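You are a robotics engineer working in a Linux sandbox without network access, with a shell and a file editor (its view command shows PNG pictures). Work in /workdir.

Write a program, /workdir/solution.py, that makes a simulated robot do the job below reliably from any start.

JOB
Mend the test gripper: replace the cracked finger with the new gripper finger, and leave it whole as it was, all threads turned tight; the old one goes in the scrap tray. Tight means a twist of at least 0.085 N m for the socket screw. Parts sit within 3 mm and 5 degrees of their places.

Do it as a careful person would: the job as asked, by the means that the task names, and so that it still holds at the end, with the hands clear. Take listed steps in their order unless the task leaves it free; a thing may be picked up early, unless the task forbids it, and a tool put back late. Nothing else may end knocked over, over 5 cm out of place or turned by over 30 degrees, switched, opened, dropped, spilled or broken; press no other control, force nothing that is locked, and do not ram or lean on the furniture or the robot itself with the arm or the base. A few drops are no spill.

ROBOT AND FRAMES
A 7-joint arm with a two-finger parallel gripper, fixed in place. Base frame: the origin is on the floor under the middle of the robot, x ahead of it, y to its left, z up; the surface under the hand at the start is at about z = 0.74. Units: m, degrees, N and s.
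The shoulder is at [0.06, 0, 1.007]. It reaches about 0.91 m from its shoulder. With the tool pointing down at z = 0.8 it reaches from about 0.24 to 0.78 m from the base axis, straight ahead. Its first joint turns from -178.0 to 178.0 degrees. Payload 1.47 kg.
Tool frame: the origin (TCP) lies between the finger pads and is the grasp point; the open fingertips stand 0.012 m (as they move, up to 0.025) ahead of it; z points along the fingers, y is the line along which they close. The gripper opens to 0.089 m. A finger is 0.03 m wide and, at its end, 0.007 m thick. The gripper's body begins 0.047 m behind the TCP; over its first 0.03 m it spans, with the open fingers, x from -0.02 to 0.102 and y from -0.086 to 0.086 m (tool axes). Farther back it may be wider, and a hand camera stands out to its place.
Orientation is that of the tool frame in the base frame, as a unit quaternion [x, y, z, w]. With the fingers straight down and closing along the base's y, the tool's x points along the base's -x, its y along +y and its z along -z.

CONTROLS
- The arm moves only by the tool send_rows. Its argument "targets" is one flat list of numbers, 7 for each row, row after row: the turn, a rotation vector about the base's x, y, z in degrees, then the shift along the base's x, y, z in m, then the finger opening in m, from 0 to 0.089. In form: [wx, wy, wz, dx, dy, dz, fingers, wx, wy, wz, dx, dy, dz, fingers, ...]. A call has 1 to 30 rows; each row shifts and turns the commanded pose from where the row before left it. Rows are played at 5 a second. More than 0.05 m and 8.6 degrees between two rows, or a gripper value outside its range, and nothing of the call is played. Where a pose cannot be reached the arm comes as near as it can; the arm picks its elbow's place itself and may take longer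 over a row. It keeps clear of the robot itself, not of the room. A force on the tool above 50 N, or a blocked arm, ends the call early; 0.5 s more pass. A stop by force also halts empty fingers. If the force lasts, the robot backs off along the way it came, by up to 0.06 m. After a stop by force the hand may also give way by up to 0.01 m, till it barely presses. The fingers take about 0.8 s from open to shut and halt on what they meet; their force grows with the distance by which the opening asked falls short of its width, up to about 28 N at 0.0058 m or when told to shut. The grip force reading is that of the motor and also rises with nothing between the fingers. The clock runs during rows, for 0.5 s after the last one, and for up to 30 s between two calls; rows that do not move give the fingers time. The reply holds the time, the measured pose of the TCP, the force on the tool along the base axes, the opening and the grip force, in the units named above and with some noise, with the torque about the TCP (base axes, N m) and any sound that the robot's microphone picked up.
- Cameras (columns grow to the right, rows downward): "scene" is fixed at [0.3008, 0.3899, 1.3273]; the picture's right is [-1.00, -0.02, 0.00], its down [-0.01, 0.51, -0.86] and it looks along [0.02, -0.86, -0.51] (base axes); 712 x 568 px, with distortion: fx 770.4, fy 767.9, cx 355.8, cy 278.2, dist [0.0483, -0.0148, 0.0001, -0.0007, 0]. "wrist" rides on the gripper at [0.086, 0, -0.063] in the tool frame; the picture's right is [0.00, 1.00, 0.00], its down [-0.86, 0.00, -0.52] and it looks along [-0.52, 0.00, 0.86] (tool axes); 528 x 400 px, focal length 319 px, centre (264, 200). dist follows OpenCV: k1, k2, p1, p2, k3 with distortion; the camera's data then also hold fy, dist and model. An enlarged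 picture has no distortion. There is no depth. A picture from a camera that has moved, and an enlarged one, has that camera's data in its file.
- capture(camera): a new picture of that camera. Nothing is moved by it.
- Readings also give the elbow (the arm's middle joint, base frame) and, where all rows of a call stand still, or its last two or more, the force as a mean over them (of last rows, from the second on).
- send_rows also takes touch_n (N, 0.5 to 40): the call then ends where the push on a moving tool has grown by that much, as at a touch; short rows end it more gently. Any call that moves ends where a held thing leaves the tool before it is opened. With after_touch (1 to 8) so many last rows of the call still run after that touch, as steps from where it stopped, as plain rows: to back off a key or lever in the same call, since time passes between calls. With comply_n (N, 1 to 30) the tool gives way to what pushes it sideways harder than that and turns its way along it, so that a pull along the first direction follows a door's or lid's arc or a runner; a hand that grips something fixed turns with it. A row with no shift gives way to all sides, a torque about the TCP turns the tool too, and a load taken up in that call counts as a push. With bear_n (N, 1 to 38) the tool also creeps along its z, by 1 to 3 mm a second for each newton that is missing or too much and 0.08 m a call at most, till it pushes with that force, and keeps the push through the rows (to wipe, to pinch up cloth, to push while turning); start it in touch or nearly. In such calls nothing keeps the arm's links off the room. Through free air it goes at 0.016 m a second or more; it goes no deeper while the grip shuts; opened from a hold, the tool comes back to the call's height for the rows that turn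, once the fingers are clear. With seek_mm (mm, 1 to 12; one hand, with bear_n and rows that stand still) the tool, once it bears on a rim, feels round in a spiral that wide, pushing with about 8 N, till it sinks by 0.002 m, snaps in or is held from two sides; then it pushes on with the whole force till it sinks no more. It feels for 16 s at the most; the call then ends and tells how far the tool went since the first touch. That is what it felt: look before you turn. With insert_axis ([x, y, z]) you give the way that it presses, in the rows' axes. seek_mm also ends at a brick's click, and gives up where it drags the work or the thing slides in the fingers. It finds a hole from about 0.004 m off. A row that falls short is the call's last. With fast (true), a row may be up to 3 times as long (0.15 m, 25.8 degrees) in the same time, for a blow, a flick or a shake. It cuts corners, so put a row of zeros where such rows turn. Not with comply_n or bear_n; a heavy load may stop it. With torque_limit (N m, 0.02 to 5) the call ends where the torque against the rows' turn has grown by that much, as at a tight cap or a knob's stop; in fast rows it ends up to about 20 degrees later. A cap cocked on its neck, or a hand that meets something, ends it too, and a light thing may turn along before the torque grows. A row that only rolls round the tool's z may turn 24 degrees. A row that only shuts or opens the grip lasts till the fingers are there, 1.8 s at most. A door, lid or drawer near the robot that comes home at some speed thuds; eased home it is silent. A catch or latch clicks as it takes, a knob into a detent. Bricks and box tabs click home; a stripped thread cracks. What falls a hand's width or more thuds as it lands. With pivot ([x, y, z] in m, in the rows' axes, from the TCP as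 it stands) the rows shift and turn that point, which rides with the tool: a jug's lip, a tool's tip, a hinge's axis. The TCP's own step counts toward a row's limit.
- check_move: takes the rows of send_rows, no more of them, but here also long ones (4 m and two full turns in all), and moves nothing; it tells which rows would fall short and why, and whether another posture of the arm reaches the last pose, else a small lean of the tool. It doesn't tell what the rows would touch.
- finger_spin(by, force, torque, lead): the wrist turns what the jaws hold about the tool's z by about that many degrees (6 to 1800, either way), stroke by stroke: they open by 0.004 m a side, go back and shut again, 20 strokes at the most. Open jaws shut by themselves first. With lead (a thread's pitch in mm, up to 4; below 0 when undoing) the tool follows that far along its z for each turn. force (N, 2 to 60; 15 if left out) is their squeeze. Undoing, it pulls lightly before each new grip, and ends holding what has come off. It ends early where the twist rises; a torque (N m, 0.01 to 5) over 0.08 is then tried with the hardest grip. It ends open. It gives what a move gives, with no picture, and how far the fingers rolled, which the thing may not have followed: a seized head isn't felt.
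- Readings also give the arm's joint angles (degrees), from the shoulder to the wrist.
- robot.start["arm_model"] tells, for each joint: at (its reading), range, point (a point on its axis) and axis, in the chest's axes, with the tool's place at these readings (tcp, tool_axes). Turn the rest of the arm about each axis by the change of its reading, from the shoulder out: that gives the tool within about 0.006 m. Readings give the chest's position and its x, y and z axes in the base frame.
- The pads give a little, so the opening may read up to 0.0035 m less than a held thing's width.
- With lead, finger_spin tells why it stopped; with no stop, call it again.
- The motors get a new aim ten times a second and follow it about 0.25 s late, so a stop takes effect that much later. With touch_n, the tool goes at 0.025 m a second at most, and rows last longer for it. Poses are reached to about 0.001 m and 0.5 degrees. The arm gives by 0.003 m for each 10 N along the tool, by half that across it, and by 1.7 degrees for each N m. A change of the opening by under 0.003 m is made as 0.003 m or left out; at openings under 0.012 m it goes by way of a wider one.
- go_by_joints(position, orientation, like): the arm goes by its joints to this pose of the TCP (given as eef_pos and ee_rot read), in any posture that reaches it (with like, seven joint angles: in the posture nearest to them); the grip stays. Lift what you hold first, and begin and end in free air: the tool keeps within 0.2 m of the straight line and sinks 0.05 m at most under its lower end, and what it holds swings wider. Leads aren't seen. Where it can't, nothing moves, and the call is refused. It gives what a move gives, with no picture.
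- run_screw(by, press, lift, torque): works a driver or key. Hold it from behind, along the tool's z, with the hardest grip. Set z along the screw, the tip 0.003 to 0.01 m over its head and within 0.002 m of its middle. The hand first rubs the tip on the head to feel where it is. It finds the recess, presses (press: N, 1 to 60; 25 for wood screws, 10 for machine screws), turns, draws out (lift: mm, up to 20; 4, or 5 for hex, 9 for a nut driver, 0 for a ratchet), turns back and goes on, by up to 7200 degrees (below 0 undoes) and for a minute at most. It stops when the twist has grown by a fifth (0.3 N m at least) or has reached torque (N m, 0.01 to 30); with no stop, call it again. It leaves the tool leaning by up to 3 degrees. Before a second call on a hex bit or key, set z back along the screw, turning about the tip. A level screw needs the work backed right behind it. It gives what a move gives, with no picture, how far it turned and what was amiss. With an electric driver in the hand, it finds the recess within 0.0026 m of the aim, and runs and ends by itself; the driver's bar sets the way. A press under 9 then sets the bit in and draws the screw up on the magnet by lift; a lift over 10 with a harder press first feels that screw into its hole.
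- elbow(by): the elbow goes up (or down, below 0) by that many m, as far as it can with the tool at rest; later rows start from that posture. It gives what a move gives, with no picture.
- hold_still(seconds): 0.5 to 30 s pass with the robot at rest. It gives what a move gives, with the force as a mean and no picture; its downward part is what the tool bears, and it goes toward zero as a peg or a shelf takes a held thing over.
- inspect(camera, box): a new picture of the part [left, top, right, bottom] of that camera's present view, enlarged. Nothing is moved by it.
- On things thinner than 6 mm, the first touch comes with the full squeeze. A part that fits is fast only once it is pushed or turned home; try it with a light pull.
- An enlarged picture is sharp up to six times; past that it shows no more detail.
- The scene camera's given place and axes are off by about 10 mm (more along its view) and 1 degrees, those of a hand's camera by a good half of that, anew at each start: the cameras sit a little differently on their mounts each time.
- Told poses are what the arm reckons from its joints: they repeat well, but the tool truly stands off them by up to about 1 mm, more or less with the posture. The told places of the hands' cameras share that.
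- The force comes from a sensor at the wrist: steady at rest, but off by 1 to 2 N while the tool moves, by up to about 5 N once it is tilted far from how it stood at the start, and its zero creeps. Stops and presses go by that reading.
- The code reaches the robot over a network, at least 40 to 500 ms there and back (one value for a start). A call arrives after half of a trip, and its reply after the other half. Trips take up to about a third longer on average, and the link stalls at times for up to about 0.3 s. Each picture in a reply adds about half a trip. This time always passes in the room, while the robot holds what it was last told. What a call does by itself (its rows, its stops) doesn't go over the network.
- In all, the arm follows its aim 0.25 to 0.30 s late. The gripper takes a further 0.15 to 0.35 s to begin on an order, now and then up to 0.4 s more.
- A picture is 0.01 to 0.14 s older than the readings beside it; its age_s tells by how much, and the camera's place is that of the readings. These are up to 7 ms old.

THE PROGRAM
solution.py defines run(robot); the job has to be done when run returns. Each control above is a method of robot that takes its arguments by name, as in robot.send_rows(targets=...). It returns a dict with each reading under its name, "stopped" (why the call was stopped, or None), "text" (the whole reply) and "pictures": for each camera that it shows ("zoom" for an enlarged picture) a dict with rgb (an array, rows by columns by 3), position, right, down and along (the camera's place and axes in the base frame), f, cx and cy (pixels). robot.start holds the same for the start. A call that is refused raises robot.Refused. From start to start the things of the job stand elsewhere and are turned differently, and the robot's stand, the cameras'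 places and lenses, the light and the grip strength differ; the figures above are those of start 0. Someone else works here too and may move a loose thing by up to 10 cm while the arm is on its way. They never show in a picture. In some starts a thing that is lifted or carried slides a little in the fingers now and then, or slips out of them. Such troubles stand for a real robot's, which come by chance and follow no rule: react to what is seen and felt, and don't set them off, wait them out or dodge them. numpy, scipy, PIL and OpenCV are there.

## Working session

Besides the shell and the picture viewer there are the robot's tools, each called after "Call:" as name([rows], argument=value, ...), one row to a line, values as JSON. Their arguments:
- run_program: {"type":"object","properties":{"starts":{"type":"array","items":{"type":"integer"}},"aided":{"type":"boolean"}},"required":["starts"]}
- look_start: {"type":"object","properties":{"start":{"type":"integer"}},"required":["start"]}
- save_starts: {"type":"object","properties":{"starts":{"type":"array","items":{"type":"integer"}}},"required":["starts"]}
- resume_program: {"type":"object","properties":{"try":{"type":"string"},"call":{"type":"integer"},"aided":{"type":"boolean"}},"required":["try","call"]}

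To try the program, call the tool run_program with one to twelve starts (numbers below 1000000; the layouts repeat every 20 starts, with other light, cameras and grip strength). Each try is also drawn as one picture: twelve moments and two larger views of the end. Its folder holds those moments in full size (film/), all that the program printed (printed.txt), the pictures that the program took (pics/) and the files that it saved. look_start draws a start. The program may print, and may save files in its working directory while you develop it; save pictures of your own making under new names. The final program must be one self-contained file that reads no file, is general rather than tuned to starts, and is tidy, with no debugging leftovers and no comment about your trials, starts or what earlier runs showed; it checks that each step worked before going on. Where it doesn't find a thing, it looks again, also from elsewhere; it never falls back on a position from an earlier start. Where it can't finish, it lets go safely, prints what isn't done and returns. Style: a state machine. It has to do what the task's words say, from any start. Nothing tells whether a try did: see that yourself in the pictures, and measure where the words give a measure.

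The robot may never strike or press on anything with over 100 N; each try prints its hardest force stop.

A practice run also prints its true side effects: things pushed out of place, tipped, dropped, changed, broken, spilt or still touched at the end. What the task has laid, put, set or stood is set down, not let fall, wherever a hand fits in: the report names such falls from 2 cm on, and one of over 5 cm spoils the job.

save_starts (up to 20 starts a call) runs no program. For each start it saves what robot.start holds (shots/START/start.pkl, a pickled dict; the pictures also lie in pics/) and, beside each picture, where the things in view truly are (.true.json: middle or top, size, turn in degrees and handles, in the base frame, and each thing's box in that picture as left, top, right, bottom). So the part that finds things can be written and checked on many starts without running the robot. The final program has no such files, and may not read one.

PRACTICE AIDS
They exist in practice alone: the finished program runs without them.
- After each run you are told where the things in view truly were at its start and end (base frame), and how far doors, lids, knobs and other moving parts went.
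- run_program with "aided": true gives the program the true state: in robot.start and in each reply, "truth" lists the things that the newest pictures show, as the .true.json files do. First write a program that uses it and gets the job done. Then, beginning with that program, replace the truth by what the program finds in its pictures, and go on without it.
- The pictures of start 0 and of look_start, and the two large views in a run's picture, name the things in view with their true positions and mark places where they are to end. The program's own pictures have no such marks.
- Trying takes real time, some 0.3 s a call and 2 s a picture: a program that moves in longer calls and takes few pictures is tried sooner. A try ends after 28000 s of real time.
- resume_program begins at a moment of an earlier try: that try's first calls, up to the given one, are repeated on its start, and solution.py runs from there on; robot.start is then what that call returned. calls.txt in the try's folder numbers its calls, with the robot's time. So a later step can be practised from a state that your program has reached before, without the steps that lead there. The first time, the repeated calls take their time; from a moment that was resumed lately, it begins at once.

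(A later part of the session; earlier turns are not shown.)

```bash
cd /workdir; cat src/a_head.py src/b_base.py src/e_shapes.py src/f_find.py
```

```text
"""Mends the test gripper: its cracked finger is swapped for the new one.

Both screws are undone with the hex key and moved over into the new finger, the cracked finger goes into the scrap
tray, the new one is laid in its channel, and the screws are turned tight. Lengths are in m, angles in degrees.
"""
from collections import Counter, namedtuple
from functools import partial
from itertools import product

import cv2
import numpy as np
from scipy.optimize import least_squares
from scipy.spatial import ConvexHull
from scipy.spatial.transform import Rotation

BENCH = 0.74            # height of the bench top
BENCH_EDGE = -0.21      # how far the bench surely reaches in front of the test gripper's screws
CHANNEL = 0.028         # floor of the finger's channel, over the bench
TANG = 0.010            # thickness of a finger where the screws go through it
HOLES = (-0.013, 0.013)  # where they do, along the finger
FINGER_WIDTH = 0.020
SCREW_LENGTH, HEAD, HEAD_WIDTH = 0.021, 0.006, 0.010
SOCKET = 0.0037         # how deep the key goes into a screw
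PITCH = 0.001
THREAD = 1800           # a screw's turn from seated to free
KEY_LENGTH = 0.093      # from the tip to the middle of the handle
HANDLE_LENGTH, HANDLE_WIDTH, SHAFT_WIDTH = 0.056, 0.016, 0.005
KEY_REST = 0.006        # the tip's height when the key stands in its block
BLOCK_TOP, KEY_HOLE = 0.032, 0.026
TIGHT = 0.2             # N m, well above the twist that is asked for
OPEN, SHUT = 0.089, 0.0
FINGERTIP = 0.025       # ahead of the TCP, with the hand nearly shut
PAD = 0.015             # half the width of a pad
PLAY = 0.015            # how much wider than a thing the hand opens for it
HOVER = 0.011           # a held thing stays this far over things until it is lowered by feel
BACK_OFF = 0.003
WRIST_LIMIT = 170
WRIST_BACK, STRETCH = 0.269, 0.726   # the wrist lies this far behind the TCP, and this far from the shoulder at most
SEAT = BENCH + CHANNEL + TANG + HEAD    # top of a seated screw
FREE = THREAD / 360 * PITCH             # how much higher a free one stands


class Trouble(Exception):
    """A step did not go as planned."""


class Dropped(Trouble):
    """The thing in the hand is gone."""


# ---------------------------------------------------------------- geometry

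UP = np.array([0.0, 0.0, 1.0])


def unit(v):
    return np.asarray(v, float) / np.linalg.norm(v)


def turn(axis, degrees):
    """Rotation matrix about an axis."""
    return Rotation.from_rotvec(unit(axis) * degrees, degrees=True).as_matrix()


def turn_between(start, end):
    """Rotation vector, in degrees, from one orientation to another."""
    return Rotation.from_matrix(end @ start.T).as_rotvec(degrees=True)


def heading(v):
    return float(np.degrees(np.arctan2(v[1], v[0])))


def wrap(degrees, period=360.0):
    return (degrees + period / 2) % period - period / 2


def tool_down(yaw, pitch=0.0):
    """Fingers down, tool x heading along yaw; a pitch above 0 swings the fingers towards that heading."""
    return turn(UP, yaw) @ np.diag([1.0, -1.0, -1.0]) @ turn([0, 1, 0], pitch)


class Pose:
    """A place p and an orientation R; called with points of its own frame, it gives them in the outer one."""

    def __init__(self, p, R):
        self.p, self.R = np.array(p, float), np.array(R, float)

    @classmethod
    def flat(cls, p, yaw):
        return cls(p, turn(UP, yaw))

    def __call__(self, *points):
        return np.asarray(points if len(points) == 3 else points[0], float) @ self.R.T + self.p

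    def __mul__(self, inner):
        return Pose(self(inner.p), self.R @ inner.R)

    def inverse(self):
        return Pose(-self.p @ self.R, self.R.T)

    def local(self, points):
        return (np.asarray(points, float) - self.p) @ self.R

    def shifted(self, by):
        return Pose(self.p + by, self.R)

    def nudged(self, six):
        """Turned (radians) and shifted in its own axes."""
        return self * Pose(six[3:6], Rotation.from_rotvec(six[:3]).as_matrix())

    @property
    def yaw(self):
        return heading(self.R[:, 0])


def holding(point, ahead, yaw, pitch=0.0):
    """The tool's pose that brings a point of the tool frame to a point of the room."""
    R = tool_down(yaw, pitch)
    return Pose(point - R @ ahead, R)


class View:
    """A picture with its camera."""

    def __init__(self, picture, mount_error=np.zeros(6)):
        self.rgb = np.ascontiguousarray(picture["rgb"]).astype(np.float32)
        self.f = float(picture["f"])
        self.centre = np.array([picture["cx"], picture["cy"]], float)
        axes = np.column_stack([picture["right"], picture["down"], picture["along"]])
        self.told = Pose(picture["position"], Rotation.from_matrix(axes).as_matrix())
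        self.pose = self.told.nudged(mount_error)
        self.screens = []       # solids that hide what is behind them
        self.earlier = None     # an earlier view from the same place

    def project(self, points):
        q = self.pose.local(points)
        return q[..., :2] / np.maximum(q[..., 2:], 1e-3) * self.f + self.centre

    def ray(self, pixels):
        q = (np.asarray(pixels, float) - self.centre) / self.f
        return np.concatenate([q, np.ones(q.shape[:-1] + (1,))], -1) @ self.pose.R.T

    def on_level(self, pixels, z):
        ray = self.ray(pixels)
        return self.pose.p + ray * (z - self.pose.p[2]) / ray[..., 2:]

    def shows(self, points):
        """Which points lie in the picture, and not behind a screen."""
        pixels = self.project(points)
        inside = np.all((pixels > 3) & (pixels < np.array(self.rgb.shape[1::-1]) - 4), axis=-1)
        for part in self.screens:
            inside &= ~part.hides(points, self.pose.p)
        return inside

    def sample(self, points, image=None):
        return sample(self.rgb if image is None else image, self.project(points))


def sample(image, pixels):
    """Values of an image at a two-dimensional array of pixels."""
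    pixels = pixels.astype(np.float32)
    return cv2.remap(image, pixels[..., 0], pixels[..., 1], cv2.INTER_LINEAR, borderMode=cv2.BORDER_CONSTANT)


def level_grid(frame, half, step):
    """Points on a frame's xy plane, laid out as a picture: columns along its x, rows along its y."""
    x, y = (np.arange(-round(h / step), round(h / step) + 1) * step for h in half)
    return frame(np.stack(np.broadcast_arrays(x[None, :], y[:, None], 0.0), -1))


def grey(rgb):
    return rgb @ np.float32([0.3, 0.5, 0.2])


def blur(image, sigma):
    return cv2.GaussianBlur(image, (0, 0), sigma)

# ---------------------------------------------------------------- the things' shapes

def key_shape():
    """The T-handled key: origin at its tip, z up the shaft, x along the handle."""
    shaft = np.r_[prism(0.0028, (0.0006, KEY_LENGTH), 6, start=30), prism(0.0023, [0], 6, start=30)]
    neck = np.r_[prism(0.007, [KEY_LENGTH - 0.008], 12), prism(0.0045, [KEY_LENGTH - 0.021], 12)]
    handle = rounded_box((HANDLE_LENGTH / 2, HANDLE_WIDTH / 2, 0.009), 0.004, KEY_LENGTH)
    return [Part("red", handle), Part("dark", shaft), Part(None, neck)]


def screw_shape(x=0.0, z=0.0):
    """A screw, head and shank: its tip stands at (x, 0, z)."""
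    top = z + SCREW_LENGTH
    shank = np.r_[prism(0.003, (z + 0.0006, top - HEAD), at=(x, 0)), prism(0.0024, [z], at=(x, 0))]
    head = np.r_[prism(HEAD_WIDTH / 2, (top - HEAD + 0.0005, top - 0.0006), at=(x, 0)),
                 prism(HEAD_WIDTH / 2 - 0.0005, (top - HEAD, top), at=(x, 0))]
    return [Part("dark", head), Part("steel", shank)]


def finger_shape(pad_look, screws=(), hang=0.0):
    """A gripper finger: origin on its foot between the holes, x towards the tang's end, the pad on the +y side."""
    plan = [(-0.027, -0.0098), (-0.040, -0.0098), (-0.0993, 0.0045), (-0.0993, 0.0098), (-0.027, 0.0098)]
    parts = [Part(None, box((-0.027, 0.025), (-0.01, 0.01), (0, TANG))),
             Part(None, [(x, y, z) for x, y in plan for z in (0, 0.02)]),
             Part("steel", box((-0.027, 0.0248), (-0.0098, 0.0098), [TANG])),
             Part("steel", box([0.025], (-0.0098, 0.0098), (0.0003, TANG))),
             Part("steel", [(x, y, 0.02) for x, y in plan]),
             Part(pad_look, box((-0.098, -0.060), (0.0098, 0.0148), (0.001, 0.019)))]
    for x in HOLES:
        parts += screw_shape(x, -hang) if x in screws else [Part("steel", prism(0.0034, [TANG], at=(x, 0)))]
    return parts


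def block_shape():
    """The key's block: origin on the bench under its middle, x towards the key's hole."""
    holes = [Part("dark", prism(0.0035, [BLOCK_TOP], at=(x, 0))) for x in (KEY_HOLE, -0.010, -0.036)]
    return holes + [Part(look, box((-0.052, 0.052), (-0.024, 0.024), z))
                    for look, z in (("red", (0, BLOCK_TOP)), ("steel", [BLOCK_TOP]))]


def tray_shape():
    corners = [prism(radius, [z], 12, at=(x, y)) for radius, z in ((0.005, 0), (0.007, 0.027))
               for x in (-0.067, 0.067) for y in (-0.042, 0.042)]
    return [Part("red", np.concatenate(corners))]


def gripper_shape():
    """The test gripper without the finger: origin on the bench between the screws, x towards its black body."""
    solids = [box((-0.106, 0.134), (-0.046, 0.114), (0, 0.005)),
              box((0.030, 0.075), (-0.021, 0.089), (0, 0.052)),
              box((0.075, 0.125), (-0.002, 0.070), (0, 0.067)),
              box((-0.100, 0.030), (0.056, 0.080), (0.028, 0.048)),
              box((-0.025, 0.030), (-0.013, 0.013), (0, 0.028)),
              box((-0.003, 0.030), (-0.022, 0.092), (0, 0.014)),
              box((-0.091, -0.079), (-0.014, 0.082), (0, 0.028))]
    solids += [prism(0.005, (0, 0.014), 8, at) for at in product((-0.096, 0.124), (-0.036, 0.104))]
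    return [Part("steel", box((-0.106, 0.134), (-0.046, 0.114), [0.006]))] + [Part(None, corners) for corners in solids]


def backdrop_shape(front):
    """The room that is left to the leaflet, which leans back from `front` on, and to the wall beside the bench."""
    leaflet = [box((front + 0.03 * i, 0.45), (-0.3, 0.3), (0, 0.06 + 0.065 * i)) for i in range(4)]
    return [Part(None, corners) for corners in leaflet + [box((-0.4, 0.4), (-0.45, -0.345), (0, 0.25))]]


def hand_shape(gap):
    """The robot's hand in the tool frame, as boxes: three for each finger, then the body and the camera."""
    tip, boxes = np.interp(gap, [0.035, 0.05, 0.07, OPEN], [FINGERTIP, 0.0235, 0.019, 0.012]), []
    for side in (-1, 1):
        boxes += [box((-0.0155, 0.0155), side * (gap / 2 + np.array([0, 0.007])), (tip - 0.045, tip)),
                  box((-0.013, 0.013), side * (gap / 2 + np.array([0.005, 0.016])), (tip - 0.06, tip - 0.012)),
                  box((-0.016, 0.016), side * np.array([gap / 2, max(0.06, gap / 2 + 0.042)]), (-0.07, tip - 0.05))]
    return boxes + [box((-0.026, 0.026), (-0.052, 0.052), (-0.14, -0.047)),
                    box((0.03, 0.104), (-0.02, 0.02), (-0.1, -0.047)),
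                    box((-0.06, 0.04), (-0.045, 0.045), (-0.14, -0.085))]


def ringed(colour, half, gap, z):
    """Marks for a rectangle of one colour with none of it round about."""
    (x, y), near, far = half, gap, gap + 0.01
    sides = [((-x - far, -x - near), (-y, y)), ((x + near, x + far), (-y, y)),
             ((-x, x), (-y - far, -y - near)), ((-x, x), (y + near, y + far))]
    return [(colour, 3, (-x, x), (-y, y), z)] + [(colour, -0.5, xs, ys, z) for xs, ys in sides]


GRIPPER_MARKS = [("bench", -2, (-0.104, 0.132), (-0.044, 0.112), 0.006),
                 ("bench", 0.7, (-0.135, -0.112), (-0.044, 0.112), 0.0),
                 ("bench", 0.7, (-0.104, 0.132), (0.120, 0.145), 0.0),
                 ("bench", 0.7, (-0.104, 0.132), (-0.075, -0.052), 0.0),
                 ("dark", 1.5, (0.032, 0.073), (-0.019, 0.087), 0.052),
                 ("dark", 1, (-0.060, 0.030), (0.061, 0.077), 0.048),
                 ("dark", -0.5, (0.089, 0.103), (0.0, 0.068), 0.066),
                 ("blue", 0.5, (-0.097, -0.062), (0.054, 0.060), 0.048),
                 ("red", 1, (-0.090, 0.048), (0.160, 0.248), 0.015)]
FINGER_MARKS = [("blue", 2, (-0.097, -0.061), (0.010, 0.015), 0.018),
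                ("bench", -1, (-0.026, 0.024), (-0.008, 0.008), 0.010),
                ("bench", -1, (-0.065, -0.028), (-0.004, 0.008), 0.020),
                ("bench", 0.5, (-0.100, 0.025), (-0.026, -0.014), 0.010),
                ("bench", 0.5, (-0.055, 0.025), (0.014, 0.026), 0.010),
                ("bench", 0.3, (0.029, 0.040), (-0.010, 0.010), 0.010)]
BLOCK_MARKS = ringed("cream", (0.050, 0.022), 0.008, BLOCK_TOP)
STOWED_KEY_MARKS = [("red", 1.5, (KEY_HOLE - 0.006, KEY_HOLE + 0.006), (-0.024, 0.024), KEY_REST + KEY_LENGTH)]
TRAY_MARKS = ringed("red", (0.072, 0.047), 0.008, 0.028)

# How a fallen thing is searched for: the colour and half size of the patch that it makes, the point of it that is
# in the middle of that patch, the headings, tilts and rolls that it may have there, and how wide a view it needs.
Fall = namedtuple("Fall", "colour half middle yaws tilts rolls span")
KEY_FALL = Fall("red", (0.024, 0.007), (0, 0, KEY_LENGTH), [0], (0, -20, 20, -45, 45), range(0, 360, 12), 0.24)
SCREW_FALL = Fall("changed", (0.005, 0.005), (0, 0, 0.014), range(0, 360, 20), [0], (0, 50, 85, 180), 0.06)
FINGER_FALL = Fall("changed", (0.055, 0.008), (-0.035, 0, 0.009), (0, 180), (0, -14, 14), (0, 90, 180, 270), 0.2)

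# ---------------------------------------------------------------- searching pictures for things

def difference(view, earlier):
    """How much each pixel differs from all near it in an earlier view, leaving out changes of the light."""
    rows, columns = np.indices(view.rgb.shape[:2])
    now = np.log(blur(view.rgb, 0.8) + 12)
    then = np.log(blur(earlier.sample(view.on_level(np.dstack([columns, rows]), BENCH + 0.01)), 0.8) + 12)
    now -= cv2.medianBlur(np.uint8(np.clip((now - then) * 100 + 128, 0, 255)), 51).astype(np.float32) / 100 - 1.28
    near = np.ones((3, 3), np.uint8)
    return np.maximum(now - cv2.dilate(then, near), cv2.erode(then, near) - now).max(-1)


def colour_maps(view):
    """For each kind of colour, a picture from -1 (not that colour) to 1; 0 where the hand is in the way."""
    r, g, b = np.moveaxis(np.log(blur(view.rgb, 0.8) + 12), -1, 0)
    greenness = g - (r + b) / 2
    bench = (greenness > 0.08) & (greenness < 0.2) & (g >= np.median(g) - 0.3)
    if bench.sum() < 500:
        bench = greenness >= np.percentile(greenness, 95)
    warm, cool, light = (m - np.median(m[bench]) for m in (r - g, b - g, g))
    maps = {"bench": np.minimum((0.065 - np.abs(warm)) / 0.025, (0.2 - np.abs(cool)) / 0.05),
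            "red": (warm - 0.5) / 0.1,
            "blue": (b - r - 0.35) / 0.15,
            "dark": (-light - 0.3) / 0.15,
            "cream": np.minimum.reduce([(warm - 0.08) / 0.03, (0.35 - warm) / 0.05, (light + 0.3) / 0.15])}
    if view.earlier:
        maps["changed"] = (difference(view, view.earlier) - 0.1) / 0.06
    seen = np.ones(g.shape, np.uint8)
    for part in view.screens:
        corners = part.corners[view.pose.local(part.corners)[:, 2] > 0.01]
        if len(corners) > 2:
            cv2.fillConvexPoly(seen, cv2.convexHull(np.int32(view.project(corners))), 0)
    seen = cv2.erode(seen, np.ones((9, 9), np.uint8))
    return {name: np.float32(np.clip(m, -1, 1) * seen) for name, m in maps.items()}


def find_pattern(views, marks, around, half, step, yaws, allowed=None):
    """Searches level places within `half` of a point for a pattern; gives its frame on the bench and a score up to 1.

    Each mark is (colour, weight, x range, y range, height over the bench). allowed(points) may rule places out.
    """
    size = int(max(np.hypot(x, y) for _, _, xs, ys, _ in marks for x in xs for y in ys) / step) + 2
    grid = level_grid(Pose([around[0], around[1], BENCH], np.eye(3)), [half + size * step] * 2, step)
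    maps, layers = [colour_maps(view) for view in views], {}
    for colour, z in {(mark[0], mark[4]) for mark in marks}:
        layer = sum(view.sample(grid + z * UP, blur(m[colour], 0.3 * step * view.f / (view.pose.p[2] - BENCH)))
                    for view, m in zip(views, maps))
        layers[colour, z] = np.clip(layer, -1, 1)
    places = grid[size:-size, size:-size]
    barred = ~allowed(places) if allowed else np.zeros(places.shape[:2], bool)
    best = (-1.0, Pose.flat(places[0, 0], 0))
    for yaw in yaws:
        kernels = {key: np.zeros((2 * size + 1,) * 2, np.float32) for key in layers}
        for colour, weight, xs, ys, z in marks:
            corners = (box(xs, ys, [0])[[0, 1, 3, 2]] @ turn(UP, yaw).T)[:, :2] / step + size
            area = cv2.fillConvexPoly(np.zeros_like(kernels[colour, z]), np.int32(corners * 16), 1.0, shift=4)
            kernels[colour, z] += weight * area / area.sum()
        score = sum(cv2.matchTemplate(layers[key], kernels[key], cv2.TM_CCORR) for key in layers)
        score = np.where(barred, -1, blur(score, 1.0) / sum(abs(mark[1]) for mark in marks))
        if score.max() > best[0]:
            best = (float(score.max()), Pose.flat(places.reshape(-1, 3)[score.argmax()], yaw))
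    return best[1], best[0]


def search(views, marks, around, half, step, period=360, allowed=None):
    """find_pattern over all headings, and then more finely near the best."""
    rough, _ = find_pattern(views, marks, around, half, step, np.arange(0, period, 10), allowed)
    return find_pattern(views, marks, rough.p, 2 * step, step / 3, rough.yaw + np.arange(-8, 9, 2))
```

```bash
cd /workdir; cat src/c_cal.py src/d_fit.py src/g_arm.py
```

```text
# ---------------------------------------------------------------- the hand camera's mount

PATCH_STEP = 0.0003


def lettering_patch(view, frame, half):
    grid = level_grid(frame, half, PATCH_STEP)
    return blur(grey(view.sample(grid)), 1.5), grid


def fit_mount(views, guess):
    """Finds the hand camera's mounting error from several views of the lettering on the gripper's body.

    Gives the error, the lettering's frame and the worst misfit in m.
    """
    error, frame = np.zeros(6), guess
    marks = np.array([[x, y, 0.0] for x in (-0.003, 0.003) for y in (-0.025, 0.025)])
    for _ in range(3):
        for view in views:
            view.pose = view.told.nudged(error)
        patch, grid = lettering_patch(views[0], frame, (0.022, 0.046))
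        ink = cv2.boxFilter(np.clip(patch - blur(patch, 8), 0, None), -1, (26, 190))[110:-110, 40:-40]
        frame = Pose(grid[110:-110, 40:-40].reshape(-1, 3)[ink.argmax()], frame.R)
        template, _ = lettering_patch(views[0], frame, (0.008, 0.034))
        in_template = marks[:, :2] / PATCH_STEP + (np.array(template.shape[::-1]) - 1) / 2
        seen = []
        for view in views:
            patch, grid = lettering_patch(view, frame, (0.024, 0.050))
            corner = cv2.minMaxLoc(cv2.matchTemplate(patch, template, cv2.TM_CCOEFF_NORMED))[3]
            warp = np.float32([[1, 0, corner[0]], [0, 1, corner[1]]])
            try:
                likeness, warp = cv2.findTransformECC(template, patch, warp, cv2.MOTION_AFFINE, (3, 60, 1e-6), None, 1)
            except cv2.error:
                continue
            if likeness > 0.8:
                found = (in_template @ warp[:, :2].T + warp[:, 2]) * PATCH_STEP
                seen.append((view, view.project(grid[0, 0] + found @ frame.R[:, :2].T)))

        def misfit(x):
            spots = []
            for view, pixels in seen:
                view.pose = view.told.nudged(x[:6])
                spots.append(view.on_level(pixels, x[6])[:, :2])
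            spread = np.array(spots) - np.mean(spots, 0)
            return np.r_[spread.ravel(), 0.3 * (x[6] - guess.p[2]), 0.003 * x[:6]] * 1000

        solved = least_squares(misfit, np.r_[error, frame.p[2]], x_scale=1e-3)
        error = solved.x[:6]
        frame = Pose([*frame.p[:2], solved.x[6]], frame.R)
    worst = np.abs(misfit(solved.x)[:-7]).max() / 1000 if len(seen) >= len(views) - 1 else 1.0
    return error, frame, worst

# ---------------------------------------------------------------- fitting shapes to pictures

def box(x, y, z):
    return np.array([[a, b, c] for a in x for b in y for c in z], float)


def prism(radius, z, sides=24, at=(0.0, 0.0), start=0.0):
    angles = np.radians(start + np.arange(sides) * 360.0 / sides)
    return np.array([[at[0] + radius * np.cos(a), at[1] + radius * np.sin(a), c] for c in z for a in angles])


def rounded_box(half, radius, z):
    angles = np.radians([0, 45, 90])
    corner = np.array([[np.cos(a) * np.cos(b), np.sin(a) * np.cos(b), np.sin(b)] for a in angles for b in angles])
    corner = np.array(half) - radius + radius * corner
    return np.concatenate([corner * signs for signs in box((-1, 1), (-1, 1), (-1, 1))]) + [0, 0, z]


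def cue(rgb, look):
    """A measure that is high on things of that look; steel mirrors what is near, so any change counts for it."""
    r, g, b = np.moveaxis(np.log(rgb + 12), -1, 0)
    if look == "steel":
        return np.stack([2 * (r - g), b - g, (r + g + b) / 6], -1)
    return {"red": r - g, "blue": b - r, "dark": -(r + g + b) / 3}[look]


class Part:
    """A convex piece of a thing. Its outline is looked for if it has a look; unless flat, it hides what is behind."""

    def __init__(self, look, corners):
        self.look, self.corners = look, np.array(corners, float)
        self.walls = None
        if np.linalg.matrix_rank(self.corners - self.corners[0], 1e-6) == 3:
            self.walls = np.unique(ConvexHull(self.corners).equations.round(6), axis=0)

    def hides(self, points, eye):
        start = points @ self.walls[:, :3].T + self.walls[:, 3] + 0.0002
        rate = (eye - points) @ self.walls[:, :3].T
        crossing = -start / np.where(np.abs(rate) < 1e-9, 1e-9, rate)
        return np.where(rate <= -1e-9, crossing, 0).max(1) < np.where(rate > -1e-9, crossing, 1).min(1)


def outline(view, pose, parts, spacing=4.0):
    """Points along a shape's outline in a view: for each part its look, its points and their outward normals."""
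    eye, found = pose.local(view.pose.p), []
    for part in parts:
        if part.look is None:
            continue
        pixels = view.project(pose(part.corners)).astype(np.float32)
        order = cv2.convexHull(pixels, returnPoints=False).ravel()
        corners, sides = part.corners[order], np.roll(pixels[order], -1, 0) - pixels[order]
        lengths = np.linalg.norm(sides, axis=1) + 1e-6
        ends = np.cumsum(lengths)
        along = np.arange(spacing / 2, ends[-1], max(spacing, ends[-1] / 250))
        i = np.searchsorted(ends, along)
        share = (1 - (ends[i] - along) / lengths[i])[:, None]
        points = corners[i] * (1 - share) + np.roll(corners, -1, 0)[i] * share
        normals = np.column_stack([sides[i, 1], -sides[i, 0]]) / lengths[i, None]
        keep = np.ones(len(points), bool)
        for other in parts:
            if other is not part and other.walls is not None and len(points):
                keep &= ~other.hides(points, eye)
        if keep.any():
            found.append((part.look, points[keep], normals[keep]))
    return found


def find_edges(view, look, pixels, normals, reach):
    """Looks for an edge along each normal; gives how far out it lies (pixels) and how strong it is."""
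    offsets = np.arange(-round(2 * reach) - 6, round(2 * reach) + 7) / 2
    tangents = normals[:, ::-1] * [1, -1]
    profile = sum(sample(view.rgb, (pixels + t * tangents)[:, None] + offsets[:, None] * normals[:, None])
                  for t in (-2, -1, 0, 1, 2)) / 5
    measure = cue(profile, look)
    drop = (measure[:, :-6] + measure[:, 1:-5] - measure[:, 5:-1] - measure[:, 6:]) / 2
    drop = np.linalg.norm(drop, axis=-1) if drop.ndim == 3 else drop
    offsets = offsets[3:-3]
    summit = (drop >= np.roll(drop, 1, 1)) & (drop >= np.roll(drop, -1, 1)) & (np.abs(offsets) <= reach)
    best = (drop * summit * np.exp(-0.5 * (offsets / reach) ** 2)).argmax(1)
    rows = np.arange(len(best))
    steep = np.linalg.norm(profile[:, 5:-1] - profile[:, 1:-5], axis=-1) * (np.abs(offsets - offsets[best, None]) < 2)
    steep = np.clip(steep - 0.6 * steep.max(1, keepdims=True), 0, None) + 1e-9
    return steep @ offsets / steep.sum(1), (drop * summit)[rows, best]


def fit_shape(views, parts, place, count, reach, prior=None, in_view=0.0):
    """Moves a shape onto the edges that the views show.

    place(x) gives its pose for `count` numbers that start at 0, and prior(x) may add misfits in m. The edges are
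    looked for within `reach` (m) at first. Gives the pose and the share of the visible outline that lies on
    edges; if less of the outline than `in_view` is visible, that counts against it.
    """
    x = np.zeros(count)
    spans = [reach, reach]
    while spans[-1] > 0.0008:
        spans.append(spans[-1] * 0.6)
    for span in spans:
        pose, seen, whole = place(x), [], 0
        for view in views:
            for look, points, normals in outline(view, pose, parts):
                whole, visible = whole + len(points), view.shows(pose(points))
                if not visible.any():
                    continue
                points, normals = points[visible], normals[visible]
                pixel = np.median(view.pose.local(pose(points))[:, 2]) / view.f
                at = view.project(pose(points))
                out, strength = find_edges(view, look, at, normals, max(2.0, span / pixel))
                weight = np.clip(strength / 0.08 - 0.3, 0, 1)
                seen.append((view, points, normals, (at * normals).sum(1) + out, weight, pixel))
        if not seen:
            return pose, 0.0

        def misfit(x):
            pose = place(x)
            return np.concatenate([((view.project(pose(points)) * normals).sum(1) - edge) * pixel
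                                   for view, points, normals, edge, _, pixel in seen])

        def slopes(function):
            return np.column_stack([(function(x + d) - function(x)) / 1e-5 for d in np.eye(count) * 1e-5])

        weight = np.concatenate([s[4] for s in seen])
        off, slope = misfit(x), slopes(misfit)
        extra, extra_slope = (prior(x), slopes(prior)) if prior else (np.zeros(0), np.zeros((0, count)))
        change = np.zeros(count)
        for _ in range(6):
            w = weight / (1 + ((off + slope @ change) / (span / 4)) ** 2)
            normal = slope.T @ (slope * w[:, None]) + extra_slope.T @ extra_slope + 1e-5 * np.eye(count)
            change = -np.linalg.solve(normal, slope.T @ (w * off) + extra_slope.T @ extra)
        x = x + change
    size = np.linalg.norm(np.ptp(np.concatenate([part.corners for part in parts]), axis=0))
    limit = np.concatenate([np.full(len(s[1]), max(0.0004, 0.006 * size, 1.2 * s[5])) for s in seen])
    return place(x), np.sum((np.abs(misfit(x)) < limit) & (weight > 0.3)) / max(len(limit), 60, in_view * whole)


def fit_best(views, parts, places, count, reach, prior=None):
    """fit_shape from several starts; gives the fit with most of its outline on edges."""
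    return max((fit_shape(views, parts, place, count, reach, prior) for place in places), key=lambda fit: fit[1])


def fit_freely(views, parts, starts, rounds):
    """Fits a shape in all six directions from some poses, and then again and again from round about the best fits."""
    corners = np.concatenate([part.corners for part in parts])
    middle = Pose((corners.min(0) + corners.max(0)) / 2, np.eye(3))
    size, random = np.linalg.norm(np.ptp(corners, axis=0)), np.random.default_rng(0)
    stiffness = np.array([0.02, 0.02, 0.02, 0, 0, 0])

    def fit(start):
        return fit_shape(views, parts, lambda x: (start * middle).nudged(x) * middle.inverse(), 6, 0.002 + 0.03 * size,
                         lambda x: stiffness * x, 0.55)

    fits = sorted(map(fit, starts), key=lambda fit: -fit[1])
    for _ in range(rounds):
        if fits[0][1] > 0.85:
            break
        hops = random.normal(0, [0.15] * 3 + [0.06 * size] * 3, (40, 6))
        starts = [(fits[i % min(5, len(fits))][0] * middle).nudged(hop) * middle.inverse() for i, hop in enumerate(hops)]
        fits = sorted(fits + [fit(start) for start in starts], key=lambda fit: -fit[1])
    return fits[0]


def run_end(evidence):
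    """Index at which a run of positive evidence ends."""
    return int(np.cumsum(np.clip(evidence, -0.2, 0.2)).argmax())

# ---------------------------------------------------------------- the arm and its camera

class Arm:
    """Moves the tool. Raises when a move ends in a way that was not asked for."""

    def __init__(self, robot):
        self.robot, start, model = robot, robot.start, robot.start["arm_model"]
        chest = Pose(start["chest position"], np.transpose(start["chest axes"]))
        self.joints = list(zip(chest(np.array(model["point"])), np.array(model["axis"]) @ chest.R.T, model["at"]))
        self.limits, self.shoulder = np.transpose(model["range"]), np.array([*self.joints[0][0][:2], self.joints[1][0][2]])
        self.home = chest * Pose(model["tcp"], Rotation.from_matrix(np.transpose(model["tool_axes"])).as_matrix())
        self.opening = min(OPEN, start["finger_gap"])
        self.held_width = None
        self.gearing = 1.0      # the tool's turn for each degree of the wrist; the elbow makes up the rest
        self.note(start)

    def note(self, reply, aim=None):
        """Takes in a reply. Rows start from the commanded pose, so that is kept track of beside the measured one."""
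        self.pose = Pose(reply["eef_pos"], Rotation.from_quat(reply["ee_rot"]).as_matrix())
        self.force, self.torque = np.array(reply["ft_force"]), np.array(reply["wrist_torque"])
        self.gap, self.elbow = reply["finger_gap"], np.array(reply["elbow"])
        self.upper_arm, self.wrist = reply["joint angles"][2], reply["joint angles"][6]
        if aim is None or np.linalg.norm(aim.p - self.pose.p) > 0.0015:
            self.aim = self.pose
        else:
            halfway = Rotation.from_rotvec(turn_between(aim.R, self.pose.R) / 2, degrees=True).as_matrix()
            self.aim = Pose((aim.p + self.pose.p) / 2, halfway @ aim.R)

    def play(self, steps, **options):
        """Plays steps of (turn, shift); tells whether a stop that was asked for ended them."""
        if len(steps) > 30:
            return self.play(steps[:30], **options) or self.play(steps[30:], **options)
        targets = [float(value) for spin, shift in steps for value in (*spin, *shift, self.opening)]
        reply, aim = self.robot.send_rows(targets=targets, **options), self.aim
        for spin, shift in steps:
            aim = Pose(aim.p + shift, Rotation.from_rotvec(spin, degrees=True).as_matrix() @ aim.R)
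        stop = reply["stopped"] or ""
        self.note(reply, None if stop or "bear_n" in options else aim)
        if self.held_width and ("left the tool" in stop or self.gap < self.held_width - 0.0035):
            raise Dropped("it slipped out of the fingers")
        if "out of reach" in reply["text"]:
            raise Trouble("a pose was out of reach")
        if stop and "asked" not in stop:
            raise Trouble(stop)
        return bool(stop)

    def bearing(self, point):
        return heading(np.asarray(point) - self.shoulder)

    def within_reach(self, pose):
        """A pose, drawn in towards the robot if the arm is too short for it."""
        wrist = pose(0, 0, -WRIST_BACK) - self.shoulder
        beyond = np.hypot(*wrist[:2]) - np.sqrt(STRETCH ** 2 - wrist[2] ** 2)
        return pose.shifted(-max(0.0, beyond) * unit(wrist * [1, 1, 0]))

    def path(self, start, goal, step):
        """Poses along a straight line, one for each row; the wrist turns the way that keeps it in its range."""
        swing = wrap(goal.yaw - start.yaw)
        if abs(swing) > 8:
            before, after = self.bearing(start.p), self.bearing(goal.p)
            wound = self.wrist if start is self.aim else 0
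            swing = wrap(after - before) - wrap(after - goal.yaw) + wound + wrap(before - start.yaw - wound)
        lean = turn(UP, -start.yaw) @ start.R
        tilt = turn_between(lean, turn(UP, -goal.yaw) @ goal.R)
        rows = max(np.linalg.norm(goal.p - start.p) / step, np.hypot(swing, np.linalg.norm(tilt)) / 7.5, 1)
        poses = [Pose(start.p + share * (goal.p - start.p), turn(UP, start.yaw + share * swing)
                      @ Rotation.from_rotvec(share * tilt, degrees=True).as_matrix() @ lean)
                 for share in np.linspace(0, 1, int(np.ceil(rows)) + 1)]
        return [self.within_reach(pose) for pose in poses]

    def move(self, *goals, step=0.03, touch=None):
        """Goes straight from pose to pose; with touch (N), tells whether it met something on the way."""
        poses = [self.aim]
        for goal in goals:
            poses += self.path(poses[-1], goal, step)[1:]
        steps = [(turn_between(a.R, b.R), b.p - a.p) for a, b in zip(poses, poses[1:])]
        return self.play(steps, **({"touch_n": touch} if touch else {}))

    def shift(self, by, step=0.02, touch=None):
        return self.move(self.aim.shifted(by), step=step, touch=touch)

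    def probe(self, aside, down):
        """Steps aside, goes down to a touch, and backs off it."""
        rows, still = int(down / 0.003) + 1, np.zeros(3)
        steps = [(still, aside)] + [(still, -down / rows * UP)] * rows + [(still, BACK_OFF * UP)]
        return self.play(steps, touch_n=3, after_touch=1)

    def settle(self, goal, point=(0, 0, 0)):
        """Goes to a pose nearby, bringing a point of the tool frame as exactly as the joints' steps allow."""
        self.move(goal, step=0.02)
        for _ in range(4):
            miss = (goal(point) - self.pose(point)) * [1, 1, 0]
            if np.linalg.norm(miss) < 0.0005:
                break
            self.shift(0.7 * miss)

    def twist(self, degrees, per_row, **options):
        """Turns about the vertical, anticlockwise from above; rows over 8 degrees need an upright tool."""
        rows, wrist = int(np.ceil(abs(degrees) / per_row)) or 1, self.wrist
        axis = UP if per_row <= 8 else -self.aim.R[:, 2]
        stopped = self.play([(axis * degrees / rows, np.zeros(3))] * rows, **options)
        if abs(self.wrist - wrist) > 140 and not stopped:
            self.gearing = float(np.clip(abs(degrees / (self.wrist - wrist)), 1, 1.08))
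        return stopped

    def wrist_room(self, sense):
        """How far the tool can still turn, anticlockwise (+1) or clockwise (-1)."""
        return (WRIST_LIMIT + sense * self.wrist) * self.gearing

    def grip(self, width):
        """Shuts the hand; tells whether it then holds something of that width."""
        self.opening = SHUT
        self.play([(np.zeros(3), np.zeros(3))])
        self.held_width = width if -0.003 < self.gap - width < 0.002 else None
        return self.held_width is not None

    def open(self, opening):
        self.opening, self.held_width = opening, None
        if abs(self.gap - opening) > 0.003:
            self.play([(np.zeros(3), np.zeros(3))])

    def raise_elbow(self):
        """Brings the elbow back up if it has wandered to the side; the tool stays."""
        side = unit(np.cross(UP, self.pose(0, 0, -WRIST_BACK) - self.shoulder))
        if abs((self.elbow - self.shoulder) @ side) > 0.05:
            self.note(self.robot.elbow(by=0.3))

    def unwind(self, goal):
        """Goes to a pose high over the bench, ending with the elbow up and the forearm untwisted."""
        self.play([(np.zeros(3), (goal.p - self.aim.p) / 20)] * 20)
        bearing = self.bearing(goal.p)
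        like = [bearing, 0.0, 0.0, 105.0, 0.0, 75.0, wrap(bearing - goal.yaw)]
        self.note(self.robot.go_by_joints(position=goal.p.tolist(), like=like,
                                          orientation=Rotation.from_matrix(goal.R).as_quat().tolist()))

    def posture(self, goal):
        """Joint angles that reach a pose with the elbow up, or None."""
        bearing = self.bearing(goal.p)
        angles = np.array([bearing, 10, 0, 115, 0, 55, wrap(bearing - goal.yaw)])
        ease = np.array([1, 1, 0.1, 1, 1, 1, 1])
        for _ in range(25):
            link, axes = Pose(np.zeros(3), np.eye(3)), []
            for (point, axis, zero), angle in zip(self.joints, angles):
                axes.append((link(point), link.R @ axis))
                swing = turn(axis, angle - zero)
                link = link * Pose(point - swing @ point, swing)
            tool = link * self.home
            miss = np.r_[goal.p - tool.p, 0.3 * np.radians(turn_between(tool.R, goal.R))]
            if np.linalg.norm(miss) < 0.0005:
                return angles
            slopes = np.column_stack([np.r_[np.cross(axis, tool.p - point), 0.3 * axis] for point, axis in axes]) * ease
            change = np.degrees(slopes.T @ np.linalg.solve(slopes @ slopes.T + 1e-4 * np.eye(6), miss)) * ease
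            angles = np.clip(angles + change * min(1, 25 / np.abs(change).max()), *self.limits)
        return None

    def reaches(self, *goals):
        """Whether the poses can be taken with some reach to spare and the wrist well away from lying straight."""
        for goal in goals:
            angles = self.posture(goal.shifted(turn(UP, self.bearing(goal.p)) @ [0.006, 0, 0]))
            if angles is None or angles[5] < 10 or abs(angles[4]) > 75 or abs(angles[6]) > WRIST_LIMIT - 1:
                return False
        return True


class Eye:
    """The hand's camera."""

    def __init__(self, robot, arm):
        self.robot, self.arm = robot, arm
        self.whole = View(robot.start["pictures"]["wrist"])
        self.mount = arm.pose.inverse() * self.whole.told
        self.error = np.zeros(6)

    @property
    def pose(self):
        return (self.arm.pose * self.mount).nudged(self.error)

    def look(self, at=None, width=None):
        """A new view: the whole picture, or an enlarged one that spans `width` at a point."""
        if at is None:
            picture = self.robot.capture(camera="wrist")["pictures"]["wrist"]
        else:
            self.whole.pose = self.pose
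            full = np.array(self.whole.rgb.shape[1::-1])
            size = full * np.clip(width / self.whole.pose.local(at)[2] * self.whole.f / full[0], 1 / 6, 0.95)
            corner = np.clip(self.whole.project(at) - size / 2, 0, full - size)
            frame = [int(value) for value in (*corner, *(corner + size))]
            picture = self.robot.inspect(camera="wrist", box=frame)["pictures"]["zoom"]
        view = View(picture, self.error)
        view.screens = [Part(None, self.arm.pose(corners)) for corners in hand_shape(self.arm.gap)[:6]]
        return view
```

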